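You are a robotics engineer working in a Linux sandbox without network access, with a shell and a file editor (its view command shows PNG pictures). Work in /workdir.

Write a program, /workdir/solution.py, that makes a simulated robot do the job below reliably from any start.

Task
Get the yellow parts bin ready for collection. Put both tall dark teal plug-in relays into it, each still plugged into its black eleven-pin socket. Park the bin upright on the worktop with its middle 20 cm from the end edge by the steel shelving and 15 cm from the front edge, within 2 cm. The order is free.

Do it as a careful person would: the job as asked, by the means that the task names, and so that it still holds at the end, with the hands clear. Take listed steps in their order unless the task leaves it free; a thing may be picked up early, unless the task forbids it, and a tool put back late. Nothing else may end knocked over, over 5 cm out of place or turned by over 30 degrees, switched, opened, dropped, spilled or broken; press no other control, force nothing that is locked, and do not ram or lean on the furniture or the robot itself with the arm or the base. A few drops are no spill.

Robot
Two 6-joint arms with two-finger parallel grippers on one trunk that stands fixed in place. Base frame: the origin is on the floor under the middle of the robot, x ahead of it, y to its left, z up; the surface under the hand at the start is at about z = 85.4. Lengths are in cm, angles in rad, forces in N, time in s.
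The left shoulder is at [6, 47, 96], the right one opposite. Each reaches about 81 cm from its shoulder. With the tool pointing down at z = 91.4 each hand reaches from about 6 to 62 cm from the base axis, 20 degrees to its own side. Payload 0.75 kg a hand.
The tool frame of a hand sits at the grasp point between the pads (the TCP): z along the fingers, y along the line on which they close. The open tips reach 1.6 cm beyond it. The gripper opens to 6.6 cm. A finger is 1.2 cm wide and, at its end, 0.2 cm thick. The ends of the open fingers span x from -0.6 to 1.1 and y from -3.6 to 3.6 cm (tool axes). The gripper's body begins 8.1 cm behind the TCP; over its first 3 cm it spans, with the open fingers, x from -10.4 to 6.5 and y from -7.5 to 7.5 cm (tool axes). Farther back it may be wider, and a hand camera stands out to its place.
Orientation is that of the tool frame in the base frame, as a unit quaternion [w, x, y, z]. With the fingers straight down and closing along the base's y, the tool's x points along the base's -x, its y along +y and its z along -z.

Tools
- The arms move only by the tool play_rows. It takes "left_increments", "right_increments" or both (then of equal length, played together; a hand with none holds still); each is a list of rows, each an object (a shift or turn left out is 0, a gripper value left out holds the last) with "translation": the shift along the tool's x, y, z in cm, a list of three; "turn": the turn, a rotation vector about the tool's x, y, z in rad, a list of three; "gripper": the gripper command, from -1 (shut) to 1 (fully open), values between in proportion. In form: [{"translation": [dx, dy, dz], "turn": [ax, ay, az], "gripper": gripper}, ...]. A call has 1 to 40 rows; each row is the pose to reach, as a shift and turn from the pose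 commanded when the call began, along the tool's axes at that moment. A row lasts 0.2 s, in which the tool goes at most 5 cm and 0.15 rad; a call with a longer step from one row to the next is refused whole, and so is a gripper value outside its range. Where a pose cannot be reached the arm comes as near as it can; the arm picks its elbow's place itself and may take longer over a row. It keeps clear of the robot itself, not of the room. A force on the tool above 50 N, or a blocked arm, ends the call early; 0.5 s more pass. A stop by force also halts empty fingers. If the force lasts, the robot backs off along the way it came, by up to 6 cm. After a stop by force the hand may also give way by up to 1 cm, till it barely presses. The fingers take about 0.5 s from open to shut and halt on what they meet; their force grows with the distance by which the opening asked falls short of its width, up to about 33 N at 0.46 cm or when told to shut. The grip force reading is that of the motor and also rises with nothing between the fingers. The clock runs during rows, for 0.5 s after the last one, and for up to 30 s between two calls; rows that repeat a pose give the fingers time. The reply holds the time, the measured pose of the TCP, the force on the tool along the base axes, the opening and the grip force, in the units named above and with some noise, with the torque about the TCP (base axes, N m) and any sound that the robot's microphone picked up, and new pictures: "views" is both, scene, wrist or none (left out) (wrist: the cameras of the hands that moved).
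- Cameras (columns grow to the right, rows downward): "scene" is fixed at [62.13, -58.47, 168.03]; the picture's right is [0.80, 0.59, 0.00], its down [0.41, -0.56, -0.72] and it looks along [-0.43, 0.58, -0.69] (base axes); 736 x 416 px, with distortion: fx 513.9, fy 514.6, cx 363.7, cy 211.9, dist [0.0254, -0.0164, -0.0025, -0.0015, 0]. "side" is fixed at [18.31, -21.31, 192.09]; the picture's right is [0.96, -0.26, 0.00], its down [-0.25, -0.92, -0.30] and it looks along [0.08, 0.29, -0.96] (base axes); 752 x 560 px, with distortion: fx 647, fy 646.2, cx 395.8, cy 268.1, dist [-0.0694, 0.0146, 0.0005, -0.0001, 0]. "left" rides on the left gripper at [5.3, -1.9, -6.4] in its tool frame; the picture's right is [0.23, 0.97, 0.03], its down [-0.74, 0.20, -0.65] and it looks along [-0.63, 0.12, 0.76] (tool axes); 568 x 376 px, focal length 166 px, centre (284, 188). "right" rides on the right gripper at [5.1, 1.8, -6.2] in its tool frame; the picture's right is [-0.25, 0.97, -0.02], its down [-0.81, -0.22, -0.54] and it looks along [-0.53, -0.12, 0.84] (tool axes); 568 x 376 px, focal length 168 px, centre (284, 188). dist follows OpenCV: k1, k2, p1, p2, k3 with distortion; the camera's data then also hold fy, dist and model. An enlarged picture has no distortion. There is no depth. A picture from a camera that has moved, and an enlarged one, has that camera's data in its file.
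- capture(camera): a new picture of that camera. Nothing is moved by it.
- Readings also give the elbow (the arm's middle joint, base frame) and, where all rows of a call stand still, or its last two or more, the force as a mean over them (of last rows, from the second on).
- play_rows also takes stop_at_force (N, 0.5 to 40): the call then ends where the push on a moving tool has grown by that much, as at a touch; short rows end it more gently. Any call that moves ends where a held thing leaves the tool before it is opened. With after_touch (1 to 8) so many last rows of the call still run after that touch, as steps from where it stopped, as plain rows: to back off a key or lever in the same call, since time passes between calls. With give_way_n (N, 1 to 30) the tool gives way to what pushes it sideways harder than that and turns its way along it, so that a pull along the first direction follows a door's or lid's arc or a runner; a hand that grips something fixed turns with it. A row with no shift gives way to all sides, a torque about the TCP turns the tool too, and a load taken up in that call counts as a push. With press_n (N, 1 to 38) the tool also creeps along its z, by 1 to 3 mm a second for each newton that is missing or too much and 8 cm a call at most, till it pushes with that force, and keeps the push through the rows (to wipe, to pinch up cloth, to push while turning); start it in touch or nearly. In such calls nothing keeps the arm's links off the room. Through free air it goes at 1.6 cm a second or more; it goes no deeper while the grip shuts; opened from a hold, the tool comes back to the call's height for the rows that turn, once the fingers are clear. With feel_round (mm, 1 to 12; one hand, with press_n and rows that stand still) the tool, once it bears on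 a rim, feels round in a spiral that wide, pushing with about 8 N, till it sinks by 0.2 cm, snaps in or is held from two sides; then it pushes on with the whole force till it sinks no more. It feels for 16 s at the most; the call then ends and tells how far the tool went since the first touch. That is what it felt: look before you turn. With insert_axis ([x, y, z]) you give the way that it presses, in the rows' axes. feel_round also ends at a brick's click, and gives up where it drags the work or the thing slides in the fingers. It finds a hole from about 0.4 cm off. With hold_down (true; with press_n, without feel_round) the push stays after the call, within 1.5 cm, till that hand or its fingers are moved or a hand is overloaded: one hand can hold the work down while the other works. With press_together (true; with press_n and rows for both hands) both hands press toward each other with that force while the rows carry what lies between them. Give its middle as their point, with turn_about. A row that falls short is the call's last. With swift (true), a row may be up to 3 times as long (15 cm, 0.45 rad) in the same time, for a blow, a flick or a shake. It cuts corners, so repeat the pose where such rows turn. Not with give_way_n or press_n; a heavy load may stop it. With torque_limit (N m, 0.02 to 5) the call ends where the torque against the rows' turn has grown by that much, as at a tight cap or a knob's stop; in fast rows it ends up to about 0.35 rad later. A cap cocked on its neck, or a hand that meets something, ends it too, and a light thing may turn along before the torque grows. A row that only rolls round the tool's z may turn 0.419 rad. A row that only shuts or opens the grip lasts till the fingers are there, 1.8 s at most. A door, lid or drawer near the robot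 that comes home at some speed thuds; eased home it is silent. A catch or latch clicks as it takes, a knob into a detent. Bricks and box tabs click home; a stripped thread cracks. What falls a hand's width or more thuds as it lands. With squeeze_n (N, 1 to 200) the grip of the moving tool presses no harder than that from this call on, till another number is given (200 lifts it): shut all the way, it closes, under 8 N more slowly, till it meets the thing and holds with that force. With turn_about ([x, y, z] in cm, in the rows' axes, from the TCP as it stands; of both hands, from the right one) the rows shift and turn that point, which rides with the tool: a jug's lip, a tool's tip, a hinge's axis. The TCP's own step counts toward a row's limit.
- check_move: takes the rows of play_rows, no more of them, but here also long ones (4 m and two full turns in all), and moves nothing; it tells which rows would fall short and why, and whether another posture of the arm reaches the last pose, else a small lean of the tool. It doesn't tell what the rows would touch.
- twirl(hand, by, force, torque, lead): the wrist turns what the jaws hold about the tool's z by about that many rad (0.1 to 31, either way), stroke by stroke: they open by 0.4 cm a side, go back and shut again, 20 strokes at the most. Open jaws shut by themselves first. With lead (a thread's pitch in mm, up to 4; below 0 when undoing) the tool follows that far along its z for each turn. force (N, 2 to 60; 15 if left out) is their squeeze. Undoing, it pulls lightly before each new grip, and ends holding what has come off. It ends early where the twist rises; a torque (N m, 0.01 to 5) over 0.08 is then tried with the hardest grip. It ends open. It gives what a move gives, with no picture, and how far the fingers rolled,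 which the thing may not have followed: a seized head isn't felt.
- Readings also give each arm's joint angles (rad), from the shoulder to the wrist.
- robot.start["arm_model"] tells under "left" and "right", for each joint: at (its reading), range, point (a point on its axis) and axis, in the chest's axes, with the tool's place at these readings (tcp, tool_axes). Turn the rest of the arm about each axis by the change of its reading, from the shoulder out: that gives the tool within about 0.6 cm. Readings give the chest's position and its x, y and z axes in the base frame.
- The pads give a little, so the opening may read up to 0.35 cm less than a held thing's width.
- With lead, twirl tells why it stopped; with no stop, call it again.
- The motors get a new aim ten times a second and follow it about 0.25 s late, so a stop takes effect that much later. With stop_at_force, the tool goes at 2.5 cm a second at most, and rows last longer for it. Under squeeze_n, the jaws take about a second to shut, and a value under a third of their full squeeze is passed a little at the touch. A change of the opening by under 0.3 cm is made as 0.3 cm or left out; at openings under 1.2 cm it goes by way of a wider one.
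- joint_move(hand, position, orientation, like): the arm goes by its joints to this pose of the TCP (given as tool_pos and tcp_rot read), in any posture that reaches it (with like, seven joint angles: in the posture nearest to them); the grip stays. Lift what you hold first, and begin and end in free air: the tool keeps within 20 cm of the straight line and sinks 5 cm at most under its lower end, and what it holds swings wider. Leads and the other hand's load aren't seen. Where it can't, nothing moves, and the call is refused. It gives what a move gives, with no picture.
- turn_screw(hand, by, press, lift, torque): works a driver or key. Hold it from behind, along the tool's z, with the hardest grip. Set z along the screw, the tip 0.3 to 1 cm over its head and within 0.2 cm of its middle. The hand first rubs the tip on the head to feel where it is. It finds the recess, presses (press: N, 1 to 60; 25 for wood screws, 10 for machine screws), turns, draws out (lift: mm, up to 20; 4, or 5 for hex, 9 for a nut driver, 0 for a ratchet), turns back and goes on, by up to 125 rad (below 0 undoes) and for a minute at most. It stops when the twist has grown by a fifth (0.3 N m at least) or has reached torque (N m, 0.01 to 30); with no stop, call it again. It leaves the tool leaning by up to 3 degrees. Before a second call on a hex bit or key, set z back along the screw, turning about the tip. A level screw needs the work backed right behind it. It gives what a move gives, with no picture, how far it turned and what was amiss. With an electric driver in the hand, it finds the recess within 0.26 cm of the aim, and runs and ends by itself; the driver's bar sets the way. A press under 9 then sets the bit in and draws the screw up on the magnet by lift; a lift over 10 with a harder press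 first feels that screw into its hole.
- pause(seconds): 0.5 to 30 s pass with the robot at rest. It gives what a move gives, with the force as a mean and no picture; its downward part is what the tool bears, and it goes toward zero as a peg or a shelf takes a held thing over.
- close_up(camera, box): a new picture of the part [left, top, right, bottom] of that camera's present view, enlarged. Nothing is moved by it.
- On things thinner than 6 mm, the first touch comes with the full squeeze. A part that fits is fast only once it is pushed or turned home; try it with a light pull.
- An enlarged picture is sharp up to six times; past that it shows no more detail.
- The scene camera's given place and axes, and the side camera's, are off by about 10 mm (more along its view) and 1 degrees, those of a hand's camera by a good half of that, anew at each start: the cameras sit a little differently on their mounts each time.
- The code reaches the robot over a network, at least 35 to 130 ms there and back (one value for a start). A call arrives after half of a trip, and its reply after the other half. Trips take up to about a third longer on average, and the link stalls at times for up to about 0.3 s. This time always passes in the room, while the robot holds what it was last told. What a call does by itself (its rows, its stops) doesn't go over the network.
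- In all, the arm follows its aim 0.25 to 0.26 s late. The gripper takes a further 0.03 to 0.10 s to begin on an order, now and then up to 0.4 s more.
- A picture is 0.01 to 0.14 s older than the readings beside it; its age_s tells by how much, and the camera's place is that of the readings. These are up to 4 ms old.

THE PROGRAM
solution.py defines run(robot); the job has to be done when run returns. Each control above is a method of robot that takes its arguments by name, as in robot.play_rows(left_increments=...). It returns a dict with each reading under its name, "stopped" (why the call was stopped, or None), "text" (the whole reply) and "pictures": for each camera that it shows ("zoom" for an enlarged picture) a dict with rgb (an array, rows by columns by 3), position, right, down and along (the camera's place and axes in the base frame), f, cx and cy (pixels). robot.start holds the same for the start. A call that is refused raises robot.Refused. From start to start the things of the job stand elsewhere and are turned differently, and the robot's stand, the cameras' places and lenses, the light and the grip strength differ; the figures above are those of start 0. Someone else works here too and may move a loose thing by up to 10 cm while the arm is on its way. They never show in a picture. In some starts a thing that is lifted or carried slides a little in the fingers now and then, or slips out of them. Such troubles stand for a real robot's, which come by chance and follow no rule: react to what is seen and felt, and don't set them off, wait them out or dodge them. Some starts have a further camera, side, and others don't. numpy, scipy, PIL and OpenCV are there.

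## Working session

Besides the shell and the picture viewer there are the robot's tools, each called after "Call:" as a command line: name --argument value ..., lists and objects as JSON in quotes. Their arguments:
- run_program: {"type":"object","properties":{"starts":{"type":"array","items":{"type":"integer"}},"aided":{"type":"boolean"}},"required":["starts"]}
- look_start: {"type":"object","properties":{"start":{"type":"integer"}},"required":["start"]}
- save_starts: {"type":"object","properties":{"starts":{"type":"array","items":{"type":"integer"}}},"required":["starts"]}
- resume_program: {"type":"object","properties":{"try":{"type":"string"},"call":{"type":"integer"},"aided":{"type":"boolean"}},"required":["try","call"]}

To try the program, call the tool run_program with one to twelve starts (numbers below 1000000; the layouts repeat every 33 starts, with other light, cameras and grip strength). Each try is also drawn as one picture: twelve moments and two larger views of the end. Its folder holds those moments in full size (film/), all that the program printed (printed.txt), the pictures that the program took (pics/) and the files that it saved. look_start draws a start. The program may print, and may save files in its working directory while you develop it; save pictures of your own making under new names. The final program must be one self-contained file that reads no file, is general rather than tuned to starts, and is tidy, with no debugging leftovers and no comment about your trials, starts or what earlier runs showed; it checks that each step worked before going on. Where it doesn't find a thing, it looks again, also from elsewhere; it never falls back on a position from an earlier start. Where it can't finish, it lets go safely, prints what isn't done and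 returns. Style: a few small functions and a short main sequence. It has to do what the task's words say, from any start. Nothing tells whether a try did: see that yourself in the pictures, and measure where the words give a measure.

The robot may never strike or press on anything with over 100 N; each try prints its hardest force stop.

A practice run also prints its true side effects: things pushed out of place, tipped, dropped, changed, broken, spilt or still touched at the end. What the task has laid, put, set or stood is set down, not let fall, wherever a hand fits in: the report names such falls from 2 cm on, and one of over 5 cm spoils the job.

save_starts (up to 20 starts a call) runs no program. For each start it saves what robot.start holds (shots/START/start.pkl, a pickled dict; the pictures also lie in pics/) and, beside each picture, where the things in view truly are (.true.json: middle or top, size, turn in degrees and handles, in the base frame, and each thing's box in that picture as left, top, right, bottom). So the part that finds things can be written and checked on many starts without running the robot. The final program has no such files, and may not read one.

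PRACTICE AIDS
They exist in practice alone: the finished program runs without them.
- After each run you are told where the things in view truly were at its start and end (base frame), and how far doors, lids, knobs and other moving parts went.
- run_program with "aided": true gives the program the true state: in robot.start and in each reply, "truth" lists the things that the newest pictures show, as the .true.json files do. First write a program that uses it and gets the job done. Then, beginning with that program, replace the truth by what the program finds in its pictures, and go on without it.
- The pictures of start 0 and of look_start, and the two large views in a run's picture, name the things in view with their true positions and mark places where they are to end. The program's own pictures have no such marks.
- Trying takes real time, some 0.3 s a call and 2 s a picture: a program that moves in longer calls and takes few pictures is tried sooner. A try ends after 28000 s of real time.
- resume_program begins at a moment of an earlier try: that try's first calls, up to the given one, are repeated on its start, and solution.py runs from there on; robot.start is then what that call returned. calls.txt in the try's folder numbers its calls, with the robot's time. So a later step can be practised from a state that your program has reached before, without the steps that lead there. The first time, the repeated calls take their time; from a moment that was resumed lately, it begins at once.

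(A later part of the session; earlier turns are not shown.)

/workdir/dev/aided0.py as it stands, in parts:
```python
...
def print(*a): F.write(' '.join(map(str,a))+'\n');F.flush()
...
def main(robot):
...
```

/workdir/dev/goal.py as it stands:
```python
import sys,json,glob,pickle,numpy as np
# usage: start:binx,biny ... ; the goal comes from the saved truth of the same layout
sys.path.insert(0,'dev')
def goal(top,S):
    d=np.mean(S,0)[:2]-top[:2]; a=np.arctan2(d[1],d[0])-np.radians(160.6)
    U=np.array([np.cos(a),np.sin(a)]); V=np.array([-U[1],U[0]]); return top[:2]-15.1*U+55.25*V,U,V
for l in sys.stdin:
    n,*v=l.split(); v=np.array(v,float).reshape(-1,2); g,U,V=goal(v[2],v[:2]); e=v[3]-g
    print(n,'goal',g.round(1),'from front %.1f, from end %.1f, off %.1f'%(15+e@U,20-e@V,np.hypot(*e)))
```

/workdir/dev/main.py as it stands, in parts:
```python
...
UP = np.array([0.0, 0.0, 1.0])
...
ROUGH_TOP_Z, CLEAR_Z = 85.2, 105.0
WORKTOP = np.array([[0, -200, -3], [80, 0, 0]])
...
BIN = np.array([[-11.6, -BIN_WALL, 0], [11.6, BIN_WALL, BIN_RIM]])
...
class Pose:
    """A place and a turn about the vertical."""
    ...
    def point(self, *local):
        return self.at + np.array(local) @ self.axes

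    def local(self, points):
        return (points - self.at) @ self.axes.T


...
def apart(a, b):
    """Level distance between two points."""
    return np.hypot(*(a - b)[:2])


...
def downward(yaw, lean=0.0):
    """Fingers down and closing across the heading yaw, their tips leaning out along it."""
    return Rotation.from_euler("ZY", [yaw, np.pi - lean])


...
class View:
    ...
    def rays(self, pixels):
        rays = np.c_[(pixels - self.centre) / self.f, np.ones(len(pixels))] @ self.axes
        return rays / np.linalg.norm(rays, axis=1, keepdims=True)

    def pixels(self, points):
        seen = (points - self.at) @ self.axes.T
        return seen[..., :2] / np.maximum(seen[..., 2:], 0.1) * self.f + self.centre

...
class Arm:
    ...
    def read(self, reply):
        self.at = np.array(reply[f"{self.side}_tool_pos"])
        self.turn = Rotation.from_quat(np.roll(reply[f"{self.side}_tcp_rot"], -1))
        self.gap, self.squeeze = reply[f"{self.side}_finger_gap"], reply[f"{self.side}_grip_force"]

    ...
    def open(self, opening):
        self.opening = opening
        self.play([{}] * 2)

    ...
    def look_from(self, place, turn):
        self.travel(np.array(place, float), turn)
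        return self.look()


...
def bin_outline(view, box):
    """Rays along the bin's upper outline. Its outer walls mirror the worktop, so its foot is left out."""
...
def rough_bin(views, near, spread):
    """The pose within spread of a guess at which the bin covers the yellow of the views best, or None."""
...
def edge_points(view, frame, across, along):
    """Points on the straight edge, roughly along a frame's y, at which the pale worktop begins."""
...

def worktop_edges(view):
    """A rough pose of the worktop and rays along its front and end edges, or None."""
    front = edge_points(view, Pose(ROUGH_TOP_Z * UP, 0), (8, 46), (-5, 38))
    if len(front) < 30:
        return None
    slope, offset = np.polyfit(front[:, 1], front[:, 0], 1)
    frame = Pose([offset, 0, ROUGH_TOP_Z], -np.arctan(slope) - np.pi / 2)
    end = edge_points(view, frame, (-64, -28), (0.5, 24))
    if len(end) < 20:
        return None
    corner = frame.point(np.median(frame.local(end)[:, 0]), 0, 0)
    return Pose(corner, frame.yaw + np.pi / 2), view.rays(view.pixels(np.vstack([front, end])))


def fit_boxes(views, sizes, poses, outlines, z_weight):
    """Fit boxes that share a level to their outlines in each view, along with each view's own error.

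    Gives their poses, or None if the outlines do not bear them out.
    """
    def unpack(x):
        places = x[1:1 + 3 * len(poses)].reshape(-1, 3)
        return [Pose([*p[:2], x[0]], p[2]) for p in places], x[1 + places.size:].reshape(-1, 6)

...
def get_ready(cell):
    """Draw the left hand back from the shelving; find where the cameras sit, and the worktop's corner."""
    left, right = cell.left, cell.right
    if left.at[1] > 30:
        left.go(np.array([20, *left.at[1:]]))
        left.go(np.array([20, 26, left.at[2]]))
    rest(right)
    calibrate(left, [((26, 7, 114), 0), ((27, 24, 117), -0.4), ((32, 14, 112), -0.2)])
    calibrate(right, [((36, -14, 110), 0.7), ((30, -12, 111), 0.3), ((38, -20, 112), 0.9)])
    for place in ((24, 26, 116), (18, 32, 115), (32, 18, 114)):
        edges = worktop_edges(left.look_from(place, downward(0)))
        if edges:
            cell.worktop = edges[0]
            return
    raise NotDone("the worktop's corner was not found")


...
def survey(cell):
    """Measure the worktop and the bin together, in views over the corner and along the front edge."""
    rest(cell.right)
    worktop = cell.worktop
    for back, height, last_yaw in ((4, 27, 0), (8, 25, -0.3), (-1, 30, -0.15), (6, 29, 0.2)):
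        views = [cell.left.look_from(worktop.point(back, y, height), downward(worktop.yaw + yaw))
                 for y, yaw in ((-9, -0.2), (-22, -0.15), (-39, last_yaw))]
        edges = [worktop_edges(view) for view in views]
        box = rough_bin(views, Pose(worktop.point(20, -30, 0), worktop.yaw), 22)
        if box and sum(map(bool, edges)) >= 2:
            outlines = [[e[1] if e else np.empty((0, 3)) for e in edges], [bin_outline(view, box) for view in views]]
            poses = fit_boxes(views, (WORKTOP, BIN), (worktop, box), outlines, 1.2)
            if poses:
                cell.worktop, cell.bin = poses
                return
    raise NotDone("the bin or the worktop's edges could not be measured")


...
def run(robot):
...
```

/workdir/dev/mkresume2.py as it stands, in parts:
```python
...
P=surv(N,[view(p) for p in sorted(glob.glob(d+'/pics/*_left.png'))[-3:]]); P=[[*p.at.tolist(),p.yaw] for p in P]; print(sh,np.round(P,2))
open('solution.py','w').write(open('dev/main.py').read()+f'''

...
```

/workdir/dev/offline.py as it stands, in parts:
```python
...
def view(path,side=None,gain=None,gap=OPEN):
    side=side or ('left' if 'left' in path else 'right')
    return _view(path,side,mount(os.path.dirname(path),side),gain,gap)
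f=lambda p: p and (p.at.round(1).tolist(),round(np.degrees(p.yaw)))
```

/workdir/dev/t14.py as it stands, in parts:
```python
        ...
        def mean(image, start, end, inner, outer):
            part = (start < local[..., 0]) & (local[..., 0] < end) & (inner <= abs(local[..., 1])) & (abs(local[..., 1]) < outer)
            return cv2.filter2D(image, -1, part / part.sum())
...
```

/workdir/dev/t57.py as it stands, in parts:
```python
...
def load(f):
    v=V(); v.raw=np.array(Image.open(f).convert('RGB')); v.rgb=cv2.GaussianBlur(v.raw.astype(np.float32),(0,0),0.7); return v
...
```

```bash
cd /workdir && python3 - <<'E'
s=open('dev/main.py').read()
open('/tmp/mA.py','w').write(s)
old=s[s.index('def worktop_edges'):s.index('def fit_boxes')]
new='''def worktop_edges(view):
    """A rough pose of the worktop, or None if its corner does not show, and rays along its front and end edges."""
    front = edge_points(view, Pose(ROUGH_TOP_Z * UP, 0), (8, 46), (-5, 38))
    if len(front) < 30:
        return None, np.empty((0, 3))
    slope, offset = np.polyfit(front[:, 1], front[:, 0], 1)
    frame = Pose([offset, 0, ROUGH_TOP_Z], -np.arctan(slope) - np.pi / 2)
    end = edge_points(view, frame, (-64, -28), (0.5, 24))
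    if len(end) < 20:
        return None, view.rays(view.pixels(front))
    corner = frame.point(np.median(frame.local(end)[:, 0]), 0, 0)
    return Pose(corner, frame.yaw + np.pi / 2), view.rays(view.pixels(np.vstack([front, end])))


'''
open('/tmp/mB.py','w').write(s.replace(old,new))
E
cat > dev/t71.py <<'E'
import sys,pickle; sys.path.insert(0,'dev'); sys.path.insert(0,'/tmp')
from offline import *
import main_v13 as O, mA, mB
from multiprocessing import Pool
def surv(M,vs,w):
    edges=[M.worktop_edges(v) or (None,np.empty((0,3))) for v in vs]; n=sum(bool(e[0]) for e in edges)
    if n<(1 if M is mB else 2): return 'edges',n
    box=mB.rough_bin(vs,Pose(w.point(20,-30,0),w.yaw),22) if not hasattr(vs[0],'box') else vs[0].box; vs[0].box=box
    if not box: return 'rough',n
    return M.fit_boxes(vs,(WORKTOP,BIN),(w,box),[[e[1] for e in edges],[mB.bin_outline(v,box) for v in vs]],1.2) or 'fit',n
def one(d):
    vs=[view(p) for p in sorted(glob.glob(d+'/pics/*_left.png'))[3:]]
    x0=len(vs)>7 and O.worktop_edges(vs[0])
    if not x0: return []
    w=x0[0]; L=[w.local(v.hand) for v in vs]; out=[]
    for i in range(1,len(vs)-2):
        if all(l[2]>23 and l[0]<11 for l in L[i:i+3]) and abs(L[i][1]+9)<3 and abs(L[i+1][1]+22)<3 and L[i+2][1]<-30:
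            r=[surv(M,vs[i:i+3],w) for M in (O,mA,mB)]
            out.append((vs[i].path,i+3==len(vs),[p if isinstance(p,str) else p[0].local(p[1].at)[:2] for p,n in r],[n for p,n in r]))
    return out
if __name__=='__main__':
    cv2.setNumThreads(1)
    ds=[d for d in sorted(glob.glob('runs/0[12]*')) if d>'runs/014' and d[5:8] not in('021','022','028') and os.path.exists(d+'/pics/000_left.json')]
    with Pool(2) as P: R=sum(P.map(one,ds,1),[])
    pickle.dump(R,open('/tmp/R71.pkl','wb'))
E
cat > dev/t72.py <<'E'
import pickle,numpy as np,collections,subprocess,re
R=pickle.load(open('/tmp/R71.pkl','rb'))
T='''19801 28.9 -16.9 28.7 -21.0 51.0 -27.7 38.0 27.6
19802 35.1 -24.3 34.6 -28.4 56.4 -36.5 47.1 20.5
19804 30.3 -20.4 30.3 -24.5 52.9 -29.8 35.9 25.9
19807 31.4 -22.4 31.6 -26.5 54.4 -30.9 35.1 23.7
19808 29.4 -28.6 29.1 -32.7 51.4 -39.4 37.9 16.6
19810 31.8 -17.6 31.6 -21.7 53.9 -28.3 40.4 27.3
19812 32.2 -23.1 32.4 -27.3 55.1 -31.8 36.9 22.6
19813 32.3 -24.9 32.4 -29.0 55.3 -33.5 36.8 21.1
19815 34.9 -23.6 35.1 -27.8 58.0 -31.8 38.3 22.4
19816 29.2 -23.0 28.9 -27.2 51.2 -34.0 38.4 22.2
19819 38.7 -15.2 39.0 -19.3 61.9 -23.1 41.2 30.2
'''
o=subprocess.run(['python3','dev/goal.py'],input=T,text=True,capture_output=True).stdout
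truth={l.split()[0]:np.array(re.findall(r'front ([\d.]+), from end ([\d.]+)',l)[0],float)*[1,-1] for l in o.strip().split('\n')}
print({k:round(np.linalg.norm(t-[15,-20]).item(),1) for k,t in truth.items()})
for k,n in enumerate(('old','A','B')):
    e=np.array([r[2][k]-truth[r[0][14:19]] for r in R if r[1] and r[0][5:8]=='026' and r[0][14:19] in truth and not isinstance(r[2][k],str)])
    print(n,len(R),collections.Counter(r[2][k] for r in R if isinstance(r[2][k],str)),collections.Counter(r[3][k] for r in R),'err',e.mean(0).round(2),e.std(0).round(2))
d=[np.linalg.norm(r[2][0]-r[2][2]) for r in R if not isinstance(r[2][0],str) and not isinstance(r[2][2],str)]; print(np.percentile(d,[50,90,99]).round(2))
for r in R:
    a,b=r[2][0],r[2][2]
    if isinstance(a,str) or isinstance(b,str) or isinstance(r[2][1],str) or np.linalg.norm(a-b)>0.6: print(r[0][5:-9],[x if isinstance(x,str) else x.round(1).tolist() for x in r[2]],r[3])
E
time OMP_NUM_THREADS=1 timeout 570 python3 dev/t71.py; python3 dev/t72.py | head -40
```

```text
{'19801': 0.5, '19802': 0.5, '19804': 0.9, '19807': 0.9, '19808': 0.5, '19810': 0.2, '19812': 0.1, '19813': 0.4, '19815': 0.4, '19816': 0.3, '19819': 0.8}
old 356 Counter({'rough': 2, 'fit': 2, 'edges': 1}) Counter({3: 305, 2: 50, 1: 1}) err [ 0.13 -0.14] [0.1  0.23]
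A 356 Counter({'edges': 8, 'rough': 2}) Counter({2: 186, 3: 162, 1: 8}) err [ 0.1  -0.12] [0.11 0.23]
B 356 Counter({'rough': 2}) Counter({2: 186, 3: 162, 1: 8}) err [ 0.13 -0.13] [0.1  0.23]
[0.01 0.05 0.31]
014_start107/pics/182 ['edges', 'edges', [15.1, -12.1]] [1, 1, 1]
014_start107/pics/189 [[15.3, -12.1], 'edges', [15.3, -12.1]] [2, 1, 1]
014_start107/pics/261 [[15.1, -12.1], 'edges', [15.1, -12.1]] [2, 1, 1]
019_start5099/pics/016 [[12.5, -36.1], [8.5, -36.1], [8.5, -36.1]] [3, 3, 3]
019_start7262/pics/016 [[19.3, -31.6], [8.7, -31.6], [8.7, -31.6]] [3, 3, 3]
019_start7262/pics/227 [[14.8, -11.6], 'edges', [14.8, -11.6]] [3, 1, 1]
026_start19804/pics/024 ['rough', 'rough', 'rough'] [3, 3, 3]
026_start19812/pics/163 [[14.8, -11.9], 'edges', [14.8, -11.9]] [3, 1, 1]
026_start19812/pics/344 [[14.8, -11.8], 'edges', [14.9, -11.8]] [2, 1, 1]
026_start19813/pics/019 ['rough', 'rough', 'rough'] [3, 3, 3]
026_start19817/pics/016 ['fit', [8.5, -35.9], [8.5, -35.9]] [3, 3, 3]
029_start19812/pics/257 [[14.8, -11.9], 'edges', [14.8, -11.9]] [3, 1, 1]
029_start19812/pics/301 [[14.9, -11.8], 'edges', [14.9, -11.8]] [3, 1, 1]
029_start19817/pics/016 ['fit', [8.5, -36.0], [8.5, -36.0]] [3, 3, 3]
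real	5m26.254s
user	10m20.404s
sys	0m16.401s
```

```bash
cd /workdir && python3 - <<'E'
s=open('/tmp/mB.py').read()
def rep(a,b):
    global s
    assert a in s,a
    s=s.replace(a,b)
rep('''        edges = worktop_edges(left.look_from(place, downward(0)))
        if edges:
            cell.worktop = edges[0]
            return
''','''        cell.worktop, _ = worktop_edges(left.look_from(place, downward(0)))
        if cell.worktop:
            return
''')
rep('''        edges = [worktop_edges(view) for view in views]
''','''        corners, edges = zip(*map(worktop_edges, views))
''')
rep('''        if box and sum(map(bool, edges)) >= 2:
            outlines = [[e[1] if e else np.empty((0, 3)) for e in edges], [bin_outline(view, box) for view in views]]
''','''        if box and any(corners):
            outlines = [edges, [bin_outline(view, box) for view in views]]
''')
open('dev/main.py','w').write(s)
E
cat > dev/t73.py <<'E'
import sys; sys.path.insert(0,'dev')
from offline import *
import main_v13 as O
ds=[d for d in sorted(glob.glob('runs/0[12]*')) if d>'runs/014' and d[5:8] not in('021','022','028') and os.path.exists(d+'/pics/000_left.json')]
n=0
for d in ds:
    fs=sorted(glob.glob(d+'/pics/*_left.png'))
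    if len(fs)<8: continue
    v=view(fs[3]); a=O.worktop_edges(v); b=worktop_edges(v)[0]; c=worktop_edges(view(fs[4]))[0]; n+=1
    if not a or not b or not c or apart(a[0].at,b.at)>1 or apart(b.at,c.at)>3: print(d,v.hand.round(),f(a and a[0]),f(b),f(c))
print(n)
E
python3 dev/t73.py; awk 'length>120' dev/main.py; cp dev/main.py dev/main_v14.py; cp dev/main.py solution.py; python3 -c "import solution"; grep -n "worktop_edges\|bin_masks" solution.py
```

```text
runs/020_start9928 [ 24.  25. 116.] ([27.2, 41.4, 85.2], 0) ([27.2, 41.4, 85.2], 0) ([26.6, 48.3, 85.2], 0)
92
325:def worktop_edges(view):
561:        cell.worktop, _ = worktop_edges(left.look_from(place, downward(0)))
576:        corners, edges = zip(*map(worktop_edges, views))
```

Call:
run_program --starts '[23104,23113,23117,23120,23121,23122,23124,23125,23127,23129,23130,23132]'

```text
start 23104: the program ran to its end; ended at 289 s after 188 calls; force stops 0; side effects: none; picture: runs/030_start23104/film.png
truly, at the start (base frame, cm): eleven-pin relay socket middle [30.3, -20.4, 87.1], turned -89.0 degrees; parts bin middle [52.7, 0.1, 92.2], turned -89.0 degrees; eleven-pin relay socket middle [30.3, -24.5, 87.1], turned -89.0 degrees; sorting worktop top [52.9, -29.8, 85.9], turned -89.0 degrees; teal plug-in relay middle [30.3, -20.4, 90.5], turned -89.0 degrees; teal plug-in relay middle [30.3, -24.5, 90.5], turned -89.0 degrees; eight-pin relay socket middle [29.7, -15.4, 87.1], turned -85.0 degrees; relay armature middle [37.6, -18.1, 87.4], slid to -0.0 (shut 0.0, open 0.2); miniature relay middle [38.8, -14.2, 87.0], turned -89.0 degrees; eight-pin relay middle [40.2, -18.0, 87.6], turned -89.0 degrees; miniature relay middle [39.1, -11.0, 87.0], turned -95.0 degrees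; relay armature middle [38.3, -21.7, 87.4], slid to -0.0 (shut 0.0, open 0.2); eleven-pin relay middle [40.9, -21.6, 87.6], turned -87.0 degrees; overload relay middle [30.3, -31.8, 89.2], turned -88.0 degrees; relay armature middle [38.2, -25.5, 87.4], slid to -0.0 (shut 0.0, open 0.2); eleven-pin relay middle [40.8, -25.4, 87.6], turned -89.0 degrees
truly, at the end (base frame, cm): eleven-pin relay socket middle [41.9, 25.3, 87.5], turned 2.0 degrees; parts bin middle [36.5, 25.4, 92.2], turned -89.0 degrees; eleven-pin relay socket middle [32.6, 25.5, 87.5], turned 2.0 degrees; sorting worktop top [52.9, -29.8, 85.9], turned -89.0 degrees; 0.1-30 s delay dial middle [36.7, -41.3, 98.5], turned to 0.0 degrees (shut -135.0, open 135.0); timer release catch middle [34.6, -41.5, 95.0], turned to -0.0 degrees (shut 0.0, open 16.0); pneumatic timer middle [36.7, -41.3, 95.6], turned -84.0 degrees; overload relay middle [30.3, -31.8, 89.2], turned -88.0 degrees; 10-180 s delay dial middle [28.8, -41.9, 91.2], turned to -0.0 degrees (shut -135.0, open 135.0); pneumatic timer middle [28.8, -41.9, 88.4], turned -81.0 degrees; overload relay middle [37.5, -30.9, 89.2], turned -86.0 degrees; relay test button middle [33.1, 25.5, 94.6], slid to -0.0 (shut 0.0, open 0.2); timer release catch middle [26.7, -42.2, 87.8], turned to -0.0 degrees (shut 0.0, open 16.0); control relay middle [36.5, -41.3, 89.6], turned -84.0 degrees; relay armature middle [38.2, -25.5, 87.4], slid to -0.0 (shut 0.0, open 0.2); teal plug-in relay middle [32.6, 25.5, 90.9], turned 3.0 degrees
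truly, parts that move: relay armature slides from 0 (shut) to 2 (open) mm: -0 at the start, -0 to -0 on the way, -0 at the end; 0.1-30 s delay dial turns from -135 (shut) to 135 (open) degrees: 0 at the start, 0 to 0 on the way, 0 at the end; timer release catch turns from 0 (shut) to 16 (open) degrees: -0 at the start, -0 to -0 on the way, -0 at the end; 10-180 s delay dial turns from -135 (shut) to 135 (open) degrees: -0 at the start, -0 to -0 on the way, -0 at the end; relay test button slides from 0 (shut) to 2 (open) mm: -0 at the start, -0 to -0 on the way, -0 at the end; overload stop button slides from 0 (shut) to 2 (open) mm: -0 at the start, -0 to -0 on the way, -0 at the end; overload reset button slides from 0 (shut) to 2 (open) mm: -0 at the start, -0 to -0 on the way, -0 at the end; right screw box flap turns from 0 (shut) to 112 (open) degrees: 112 at the start, 112 to 112 on the way, 112 at the end

start 23113: the program ran to its end; ended at 290 s after 185 calls; force stops 0; side effects: none; picture: runs/030_start23113/film.png
truly, at the start (base frame, cm): eleven-pin relay socket middle [32.3, -24.9, 85.6], turned -87.0 degrees; parts bin middle [53.9, -3.6, 90.7], turned -86.0 degrees; eleven-pin relay socket middle [32.4, -29.1, 85.6], turned -87.0 degrees; sorting worktop top [55.2, -33.5, 84.4], turned -86.0 degrees; relay test button middle [32.3, -25.4, 92.7], slid to -0.0 (shut 0.0, open 0.2); relay test button middle [32.5, -29.6, 92.7], slid to -0.0 (shut 0.0, open 0.2); teal plug-in relay middle [32.3, -24.9, 89.0], turned -87.0 degrees; teal plug-in relay middle [32.4, -29.1, 89.0], turned -87.0 degrees; eight-pin relay socket middle [31.5, -20.0, 85.6], turned -83.0 degrees; relay armature middle [39.1, -18.7, 85.5], slid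 to -0.0 (shut 0.0, open 0.2); relay armature middle [39.5, -22.3, 85.9], slid to -0.0 (shut 0.0, open 0.2); relay armature middle [39.3, -15.3, 85.5], slid to -0.0 (shut 0.0, open 0.2); miniature relay middle [40.6, -18.4, 85.5], turned -87.0 degrees; eight-pin relay middle [42.1, -22.2, 86.1], turned -87.0 degrees; miniature relay middle [40.8, -15.2, 85.5], turned -93.0 degrees; relay armature middle [40.3, -26.0, 85.9], slid to -0.0 (shut 0.0, open 0.2)
truly, at the end (base frame, cm): eleven-pin relay socket middle [41.8, 20.4, 86.0], turned 4.0 degrees; parts bin middle [36.9, 20.7, 90.7], turned -87.0 degrees; eleven-pin relay socket middle [33.0, 20.1, 86.0], turned 1.0 degrees; sorting worktop top [55.2, -33.5, 84.4], turned -86.0 degrees; relay test button middle [33.5, 20.1, 93.1], slid to -0.0 (shut 0.0, open 0.2); 0.1-30 s delay dial middle [39.5, -45.6, 97.0], turned to 0.0 degrees (shut -135.0, open 135.0); overload relay middle [32.7, -36.4, 87.7], turned -86.0 degrees; 10-180 s delay dial middle [30.7, -44.5, 89.7], turned to -0.0 degrees (shut -135.0, open 135.0); timer release catch middle [37.4, -45.9, 93.5], turned to -0.0 degrees (shut 0.0, open 16.0); teal plug-in relay middle [33.0, 20.1, 89.4], turned 1.0 degrees; pneumatic timer middle [39.5, -45.6, 94.1], turned -82.0 degrees; pneumatic timer middle [30.7, -44.5, 86.9], turned -76.0 degrees; overload relay middle [39.9, -35.2, 87.7], turned -84.0 degrees; relay test button middle [42.3, 20.3, 93.1], slid to -0.0 (shut 0.0, open 0.2); eight-pin relay socket middle [31.5, -20.0, 85.6], turned -83.0 degrees; timer release catch middle [28.7, -45.0, 86.3], turned to -0.0 degrees (shut 0.0, open 16.0)
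truly, parts that move: relay test button slides from 0 (shut) to 2 (open) mm: -0 at the start, -0 to -0 on the way, -0 at the end; relay armature slides from 0 (shut) to 2 (open) mm: -0 at the start, -0 to -0 on the way, -0 at the end; 0.1-30 s delay dial turns from -135 (shut) to 135 (open) degrees: 0 at the start, 0 to 0 on the way, 0 at the end; 10-180 s delay dial turns from -135 (shut) to 135 (open) degrees: -0 at the start, -0 to -0 on the way, -0 at the end; timer release catch turns from 0 (shut) to 16 (open) degrees: -0 at the start, -0 to -0 on the way, -0 at the end; overload stop button slides from 0 (shut) to 2 (open) mm: -0 at the start, -0 to -0 on the way, -0 at the end; right screw box flap turns from 0 (shut) to 112 (open) degrees: 112 at the start, 112 to 112 on the way, 112 at the end; left screw box flap turns from 0 (shut) to 104 (open) degrees: 104 at the start, 104 to 104 on the way, 104 at the end

start 23117: the program ran to its end; ended at 306 s after 196 calls; force stops 0; side effects: none; picture: runs/030_start23117/film.png
truly, at the start (base frame, cm): eleven-pin relay socket middle [31.8, -21.9, 86.1], turned -87.0 degrees; parts bin middle [31.3, 8.0, 91.1], turned -87.0 degrees; eleven-pin relay socket middle [31.9, -26.0, 86.1], turned -87.0 degrees; sorting worktop top [54.7, -30.6, 84.9], turned -87.0 degrees; relay test button middle [31.8, -22.4, 93.1], slid to -0.0 (shut 0.0, open 0.2); relay test button middle [31.9, -26.5, 93.1], slid to -0.0 (shut 0.0, open 0.2); teal plug-in relay middle [31.8, -21.9, 89.4], turned -87.0 degrees; teal plug-in relay middle [31.9, -26.0, 89.4], turned -87.0 degrees; eight-pin relay socket middle [31.0, -16.9, 86.1], turned -83.0 degrees; miniature relay middle [40.4, -12.2,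 85.9], turned -93.0 degrees; miniature relay middle [40.2, -15.4, 85.9], turned -87.0 degrees; relay armature middle [39.0, -19.3, 86.4], slid to -0.0 (shut 0.0, open 0.2); eight-pin relay middle [41.7, -19.2, 86.6], turned -87.0 degrees; relay armature middle [39.8, -23.0, 86.4], slid to -0.0 (shut 0.0, open 0.2); eleven-pin relay middle [42.5, -22.8, 86.6], turned -85.0 degrees; circuit-board relay middle [47.3, -15.8, 86.3], turned -87.0 degrees
truly, at the end (base frame, cm): eleven-pin relay socket middle [42.1, 24.7, 86.5], turned 9.0 degrees; parts bin middle [37.0, 23.8, 91.1], turned -85.0 degrees; eleven-pin relay socket middle [32.9, 24.1, 86.5], turned 7.0 degrees; overload stop button middle [32.3, -31.7, 91.5], slid to -0.0 (shut 0.0, open 0.2); 0.1-30 s delay dial middle [38.8, -42.6, 97.4], turned to 0.0 degrees (shut -135.0, open 135.0); 10-180 s delay dial middle [30.6, -40.9, 90.2], turned to -0.0 degrees (shut -135.0, open 135.0); relay test button middle [33.5, 24.0, 93.5], slid to -0.0 (shut 0.0, open 0.2); timer release catch middle [36.8, -42.9, 94.0], turned to -0.0 degrees (shut 0.0, open 16.0); overload relay middle [32.1, -33.3, 88.2], turned -86.0 degrees; pneumatic timer middle [38.8, -42.6, 94.5], turned -82.0 degrees; teal plug-in relay middle [32.9, 24.0, 89.9], turned 9.0 degrees; pneumatic timer middle [30.6, -40.9, 87.3], turned -92.0 degrees; timer release catch middle [28.5, -40.9, 86.8], turned to -0.0 degrees (shut 0.0, open 16.0); overload relay middle [39.3, -32.2, 88.2], turned -84.0 degrees; relay test button middle [42.6, 24.7, 93.5], slid to -0.0 (shut 0.0, open 0.2); eight-pin relay socket middle [31.0, -16.9, 86.1], turned -83.0 degrees
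truly, parts that move: relay test button slides from 0 (shut) to 2 (open) mm: -0 at the start, -0 to -0 on the way, -0 at the end; relay armature slides from 0 (shut) to 2 (open) mm: -0 at the start, -0 to -0 on the way, -0 at the end; 0.1-30 s delay dial turns from -135 (shut) to 135 (open) degrees: 0 at the start, 0 to 0 on the way, 0 at the end; 10-180 s delay dial turns from -135 (shut) to 135 (open) degrees: -0 at the start, -0 to -0 on the way, -0 at the end; timer release catch turns from 0 (shut) to 16 (open) degrees: -0 at the start, -0 to -0 on the way, -0 at the end; timer release catch turns from 0 (shut) to 16 (open) degrees: -0 at the start, -0 to -0 on the way, -0 at the end; overload stop button slides from 0 (shut) to 2 (open) mm: -0 at the start, -0 to -0 on the way, -0 at the end; overload reset button slides from 0 (shut) to 2 (open) mm: -0 at the start, -0 to -0 on the way, -0 at the end

start 23120: the program ran to its end; ended at 246 s after 166 calls; force stops 0; side effects: none; picture: runs/030_start23120/film.png
truly, at the start (base frame, cm): eleven-pin relay socket middle [32.1, -17.7, 85.8], turned -87.0 degrees; parts bin middle [35.1, 18.4, 90.9], turned -86.0 degrees; eleven-pin relay socket middle [32.3, -21.8, 85.8], turned -87.0 degrees; sorting worktop top [55.1, -26.2, 84.6], turned -86.0 degrees; 0.1-30 s delay dial middle [39.3, -38.3, 97.2], turned to 0.0 degrees (shut -135.0, open 135.0); timer release catch middle [37.3, -38.6, 93.7], turned to -0.0 degrees (shut 0.0, open 16.0); pneumatic timer middle [39.3, -38.3, 94.3], turned -82.0 degrees; 10-180 s delay dial middle [30.1, -40.5, 89.9], turned to -0.0 degrees (shut -135.0, open 135.0); contact block plunger middle [31.4, -48.7, 88.3], slid to -0.0 (shut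 0.0, open 0.3); front carton flap middle [44.5, -51.7, 92.7], turned to 128.0 degrees (shut 0.0, open 128.0); label flap middle [38.4, -56.2, 90.7], turned to -0.0 degrees (shut 0.0, open 100.0); contact block plunger middle [31.1, -55.3, 88.3], slid to -0.0 (shut 0.0, open 0.3); auxiliary contact block middle [31.3, -47.4, 86.5], turned -86.0 degrees; pneumatic timer middle [30.1, -40.5, 87.1], turned -88.0 degrees; auxiliary contact block middle [31.3, -54.0, 86.5], turned -99.0 degrees; timer release catch middle [28.0, -40.5, 86.5], turned to -0.0 degrees (shut 0.0, open 16.0)
truly, at the end (base frame, cm): eleven-pin relay socket middle [42.0, 28.1, 86.2], turned 2.0 degrees; parts bin middle [36.7, 28.3, 90.9], turned -87.0 degrees; eleven-pin relay socket middle [32.9, 28.2, 86.2], turned 1.0 degrees; sorting worktop top [55.1, -26.2, 84.6], turned -86.0 degrees; 0.1-30 s delay dial middle [39.3, -38.3, 97.2], turned to 0.0 degrees (shut -135.0, open 135.0); timer release catch middle [37.3, -38.6, 93.7], turned to -0.0 degrees (shut 0.0, open 16.0); pneumatic timer middle [39.3, -38.3, 94.3], turned -82.0 degrees; 10-180 s delay dial middle [30.1, -40.5, 89.9], turned to -0.0 degrees (shut -135.0, open 135.0); overload relay middle [32.5, -29.1, 87.9], turned -86.0 degrees; relay test button middle [33.3, 28.2, 93.3], slid to -0.0 (shut 0.0, open 0.2); pneumatic timer middle [30.1, -40.5, 87.1], turned -88.0 degrees; timer release catch middle [28.0, -40.5, 86.5], turned to -0.0 degrees (shut 0.0, open 16.0); teal plug-in relay middle [32.9, 28.2, 89.6], turned 2.0 degrees; overload relay middle [39.7, -27.9, 87.9], turned -83.0 degrees; control relay middle [39.2, -38.3, 88.3], turned -82.0 degrees; relay test button middle [42.4, 28.2, 93.3], slid to -0.0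 (shut 0.0, open 0.2)
truly, parts that move: 0.1-30 s delay dial turns from -135 (shut) to 135 (open) degrees: 0 at the start, 0 to 0 on the way, 0 at the end; timer release catch turns from 0 (shut) to 16 (open) degrees: -0 at the start, -0 to -0 on the way, -0 at the end; 10-180 s delay dial turns from -135 (shut) to 135 (open) degrees: -0 at the start, -0 to -0 on the way, -0 at the end; contact block plunger slides from 0 (shut) to 3 (open) mm: -0 at the start, -0 to -0 on the way, -0 at the end; front carton flap turns from 0 (shut) to 128 (open) degrees: 128 at the start, 128 to 128 on the way, 128 at the end; label flap turns from 0 (shut) to 100 (open) degrees: -0 at the start, -0 to -0 on the way, -0 at the end; timer release catch turns from 0 (shut) to 16 (open) degrees: -0 at the start, -0 to -0 on the way, -0 at the end; relay test button slides from 0 (shut) to 2 (open) mm: -0 at the start, -0 to -0 on the way, -0 at the end

start 23121: the program ran to its end; ended at 294 s after 193 calls; force stops 0; side effects: none; picture: runs/030_start23121/film.png
truly, at the start (base frame, cm): eleven-pin relay socket middle [39.4, -21.2, 86.5], turned -89.0 degrees; parts bin middle [47.7, 5.4, 91.6], turned -89.0 degrees; eleven-pin relay socket middle [39.4, -25.3, 86.5], turned -89.0 degrees; sorting worktop top [62.0, -30.6, 85.3], turned -89.0 degrees; relay test button middle [39.4, -21.7, 93.6], slid to -0.0 (shut 0.0, open 0.2); relay test button middle [39.4, -25.8, 93.6], slid to -0.0 (shut 0.0, open 0.2); teal plug-in relay middle [39.4, -21.2, 89.9], turned -89.0 degrees; teal plug-in relay middle [39.4, -25.3, 89.9], turned -89.0 degrees; eight-pin relay socket middle [38.8, -16.2, 86.5], turned -85.0 degrees; relay armature middle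 [46.7, -18.9, 86.9], slid to -0.0 (shut 0.0, open 0.2); miniature relay middle [48.3, -11.8, 86.4], turned -95.0 degrees; miniature relay middle [48.0, -15.0, 86.4], turned -89.0 degrees; eight-pin relay middle [49.4, -18.8, 87.1], turned -89.0 degrees; overload relay middle [39.4, -32.6, 88.6], turned -88.0 degrees; relay armature middle [47.4, -22.5, 86.9], slid to -0.0 (shut 0.0, open 0.2); eleven-pin relay middle [50.0, -22.4, 87.1], turned -87.0 degrees
truly, at the end (base frame, cm): eleven-pin relay socket middle [51.5, 24.2, 86.9], turned -3.0 degrees; parts bin middle [46.1, 24.6, 91.6], turned -92.0 degrees; eleven-pin relay socket middle [42.3, 24.6, 86.9], turned -5.0 degrees; sorting worktop top [62.0, -30.6, 85.3], turned -89.0 degrees; relay test button middle [42.8, 24.4, 94.0], slid to -0.0 (shut 0.0, open 0.2); 10-180 s delay dial middle [36.7, -43.0, 90.6], turned to -0.0 degrees (shut -135.0, open 135.0); 0.1-30 s delay dial middle [45.8, -42.1, 97.9], turned to 0.0 degrees (shut -135.0, open 135.0); overload relay middle [39.4, -32.6, 88.6], turned -88.0 degrees; teal plug-in relay middle [42.3, 24.5, 90.3], turned -5.0 degrees; pneumatic timer middle [45.8, -42.1, 95.0], turned -84.0 degrees; timer release catch middle [34.6, -42.6, 87.2], turned to -0.0 degrees (shut 0.0, open 16.0); pneumatic timer middle [36.7, -43.0, 87.8], turned -101.0 degrees; overload relay middle [46.6, -31.7, 88.6], turned -86.0 degrees; teal plug-in relay middle [51.5, 24.2, 90.3], turned -3.0 degrees; eight-pin relay socket middle [38.8, -16.2, 86.5], turned -85.0 degrees; control relay middle [45.7, -42.1, 89.0], turned -84.0 degrees
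truly, parts that move: relay test button slides from 0 (shut) to 2 (open) mm: -0 at the start, -0 to -0 on the way, -0 at the end; relay armature slides from 0 (shut) to 2 (open) mm: -0 at the start, -0 to -0 on the way, -0 at the end; 10-180 s delay dial turns from -135 (shut) to 135 (open) degrees: -0 at the start, -0 to -0 on the way, -0 at the end; 0.1-30 s delay dial turns from -135 (shut) to 135 (open) degrees: 0 at the start, 0 to 0 on the way, 0 at the end; timer release catch turns from 0 (shut) to 16 (open) degrees: -0 at the start, -0 to -0 on the way, -0 at the end; timer release catch turns from 0 (shut) to 16 (open) degrees: -0 at the start, -0 to -0 on the way, -0 at the end; timer release catch turns from 0 (shut) to 16 (open) degrees: -0 at the start, -0 to -0 on the way, -0 at the end; right screw box flap turns from 0 (shut) to 112 (open) degrees: 112 at the start, 112 to 112 on the way, 112 at the end

start 23122: the program ran to its end; ended at 257 s after 161 calls; force stops 0; side effects: none; picture: runs/030_start23122/film.png
truly, at the start (base frame, cm): eleven-pin relay socket middle [36.7, -21.9, 86.3], turned -94.0 degrees; parts bin middle [49.3, 0.0, 91.3], turned -94.0 degrees; eleven-pin relay socket middle [36.4, -26.0, 86.3], turned -94.0 degrees; sorting worktop top [58.4, -33.3, 85.1], turned -94.0 degrees; relay test button middle [36.7, -22.4, 93.3], slid to -0.0 (shut 0.0, open 0.2); teal plug-in relay middle [36.7, -21.9, 89.6], turned -94.0 degrees; teal plug-in relay middle [36.4, -26.0, 89.6], turned -94.0 degrees; eight-pin relay socket middle [36.5, -16.9, 86.3], turned -90.0 degrees; relay armature middle [44.2, -20.2, 86.6], slid to -0.0 (shut 0.0, open 0.2); overload relay middle [35.7, -33.3, 88.4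], turned -93.0 degrees; miniature relay middle [45.8, -16.5, 86.1], turned -94.0 degrees; miniature relay middle [46.4, -13.3, 86.1], turned -100.0 degrees; eight-pin relay middle [46.8, -20.4, 86.8], turned -94.0 degrees; relay armature middle [44.6, -24.0, 86.6], slid to -0.0 (shut 0.0, open 0.2); eleven-pin relay middle [47.2, -24.0, 86.8], turned -92.0 degrees; relay armature middle [44.2, -27.7, 86.6], slid to -0.0 (shut 0.0, open 0.2)
truly, at the end (base frame, cm): eleven-pin relay socket middle [51.1, 22.3, 86.7], turned -6.0 degrees; parts bin middle [46.1, 22.8, 91.3], turned -96.0 degrees; eleven-pin relay socket middle [42.1, 23.1, 86.7], turned -6.0 degrees; sorting worktop top [58.4, -33.3, 85.1], turned -94.0 degrees; relay test button middle [42.5, 23.1, 93.7], slid to -0.0 (shut 0.0, open 0.2); 10-180 s delay dial middle [33.3, -40.9, 90.4], turned to -0.0 degrees (shut -135.0, open 135.0); 0.1-30 s delay dial middle [41.3, -43.3, 97.6], turned to 0.0 degrees (shut -135.0, open 135.0); overload relay middle [35.7, -33.3, 88.4], turned -93.0 degrees; timer release catch middle [39.2, -43.3, 94.2], turned to -0.0 degrees (shut 0.0, open 16.0); teal plug-in relay middle [42.1, 23.1, 90.0], turned -6.0 degrees; pneumatic timer middle [41.3, -43.3, 94.7], turned -89.0 degrees; pneumatic timer middle [33.3, -40.9, 87.5], turned -99.0 degrees; timer release catch middle [31.3, -40.6, 87.0], turned to -0.0 degrees (shut 0.0, open 16.0); relay test button middle [51.6, 22.3, 93.7], slid to -0.0 (shut 0.0, open 0.2); overload relay middle [43.0, -33.0, 88.4], turned -91.0 degrees; teal plug-in relay middle [51.1, 22.3, 90.0], turned -6.0 degrees
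truly, parts that move: relay test button slides from 0 (shut) to 2 (open) mm: -0 at the start, -0 to -0 on the way, -0 at the end; relay armature slides from 0 (shut) to 2 (open) mm: -0 at the start, -0 to -0 on the way, -0 at the end; 10-180 s delay dial turns from -135 (shut) to 135 (open) degrees: -0 at the start, -0 to -0 on the way, -0 at the end; 0.1-30 s delay dial turns from -135 (shut) to 135 (open) degrees: 0 at the start, 0 to 0 on the way, 0 at the end; timer release catch turns from 0 (shut) to 16 (open) degrees: -0 at the start, -0 to -0 on the way, -0 at the end; timer release catch turns from 0 (shut) to 16 (open) degrees: -0 at the start, -0 to -0 on the way, -0 at the end; overload stop button slides from 0 (shut) to 2 (open) mm: -0 at the start, -0 to -0 on the way, -0 at the end; overload reset button slides from 0 (shut) to 2 (open) mm: -0 at the start, -0 to -0 on the way, -0 at the end

start 23124: the program ran to its end; ended at 246 s after 169 calls; force stops 0; side effects: none; picture: runs/030_start23124/film.png
truly, at the start (base frame, cm): eleven-pin relay socket middle [30.7, -21.6, 85.6], turned -91.0 degrees; parts bin middle [40.2, 14.4, 90.6], turned -91.0 degrees; eleven-pin relay socket middle [30.5, -25.8, 85.6], turned -91.0 degrees; sorting worktop top [52.9, -31.9, 84.4], turned -91.0 degrees; 0.1-30 s delay dial middle [36.3, -42.8, 96.9], turned to 0.0 degrees (shut -135.0, open 135.0); pneumatic timer middle [36.3, -42.8, 94.1], turned -86.0 degrees; timer release catch middle [34.2, -42.9, 93.5], turned to -0.0 degrees (shut 0.0, open 16.0); front carton flap middle [40.5, -56.5, 92.5], turned to 128.0 degrees (shut 0.0, open 128.0); 10-180 s delay dial middle [27.8, -40.2, 89.7], turned to -0.0 degrees (shut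 -135.0, open 135.0); contact block plunger middle [27.6, -52.5, 88.1], slid to -0.0 (shut 0.0, open 0.3); label flap middle [34.0, -60.5, 90.4], turned to -0.0 degrees (shut 0.0, open 100.0); control relay middle [36.2, -42.8, 88.1], turned -86.0 degrees; overload stop button middle [30.5, -31.5, 91.0], slid to -0.0 (shut 0.0, open 0.2); auxiliary contact block middle [27.6, -51.2, 86.3], turned -91.0 degrees; pneumatic timer middle [27.8, -40.2, 86.8], turned -90.0 degrees; safety transformer middle [36.1, -52.9, 87.5], turned -92.0 degrees
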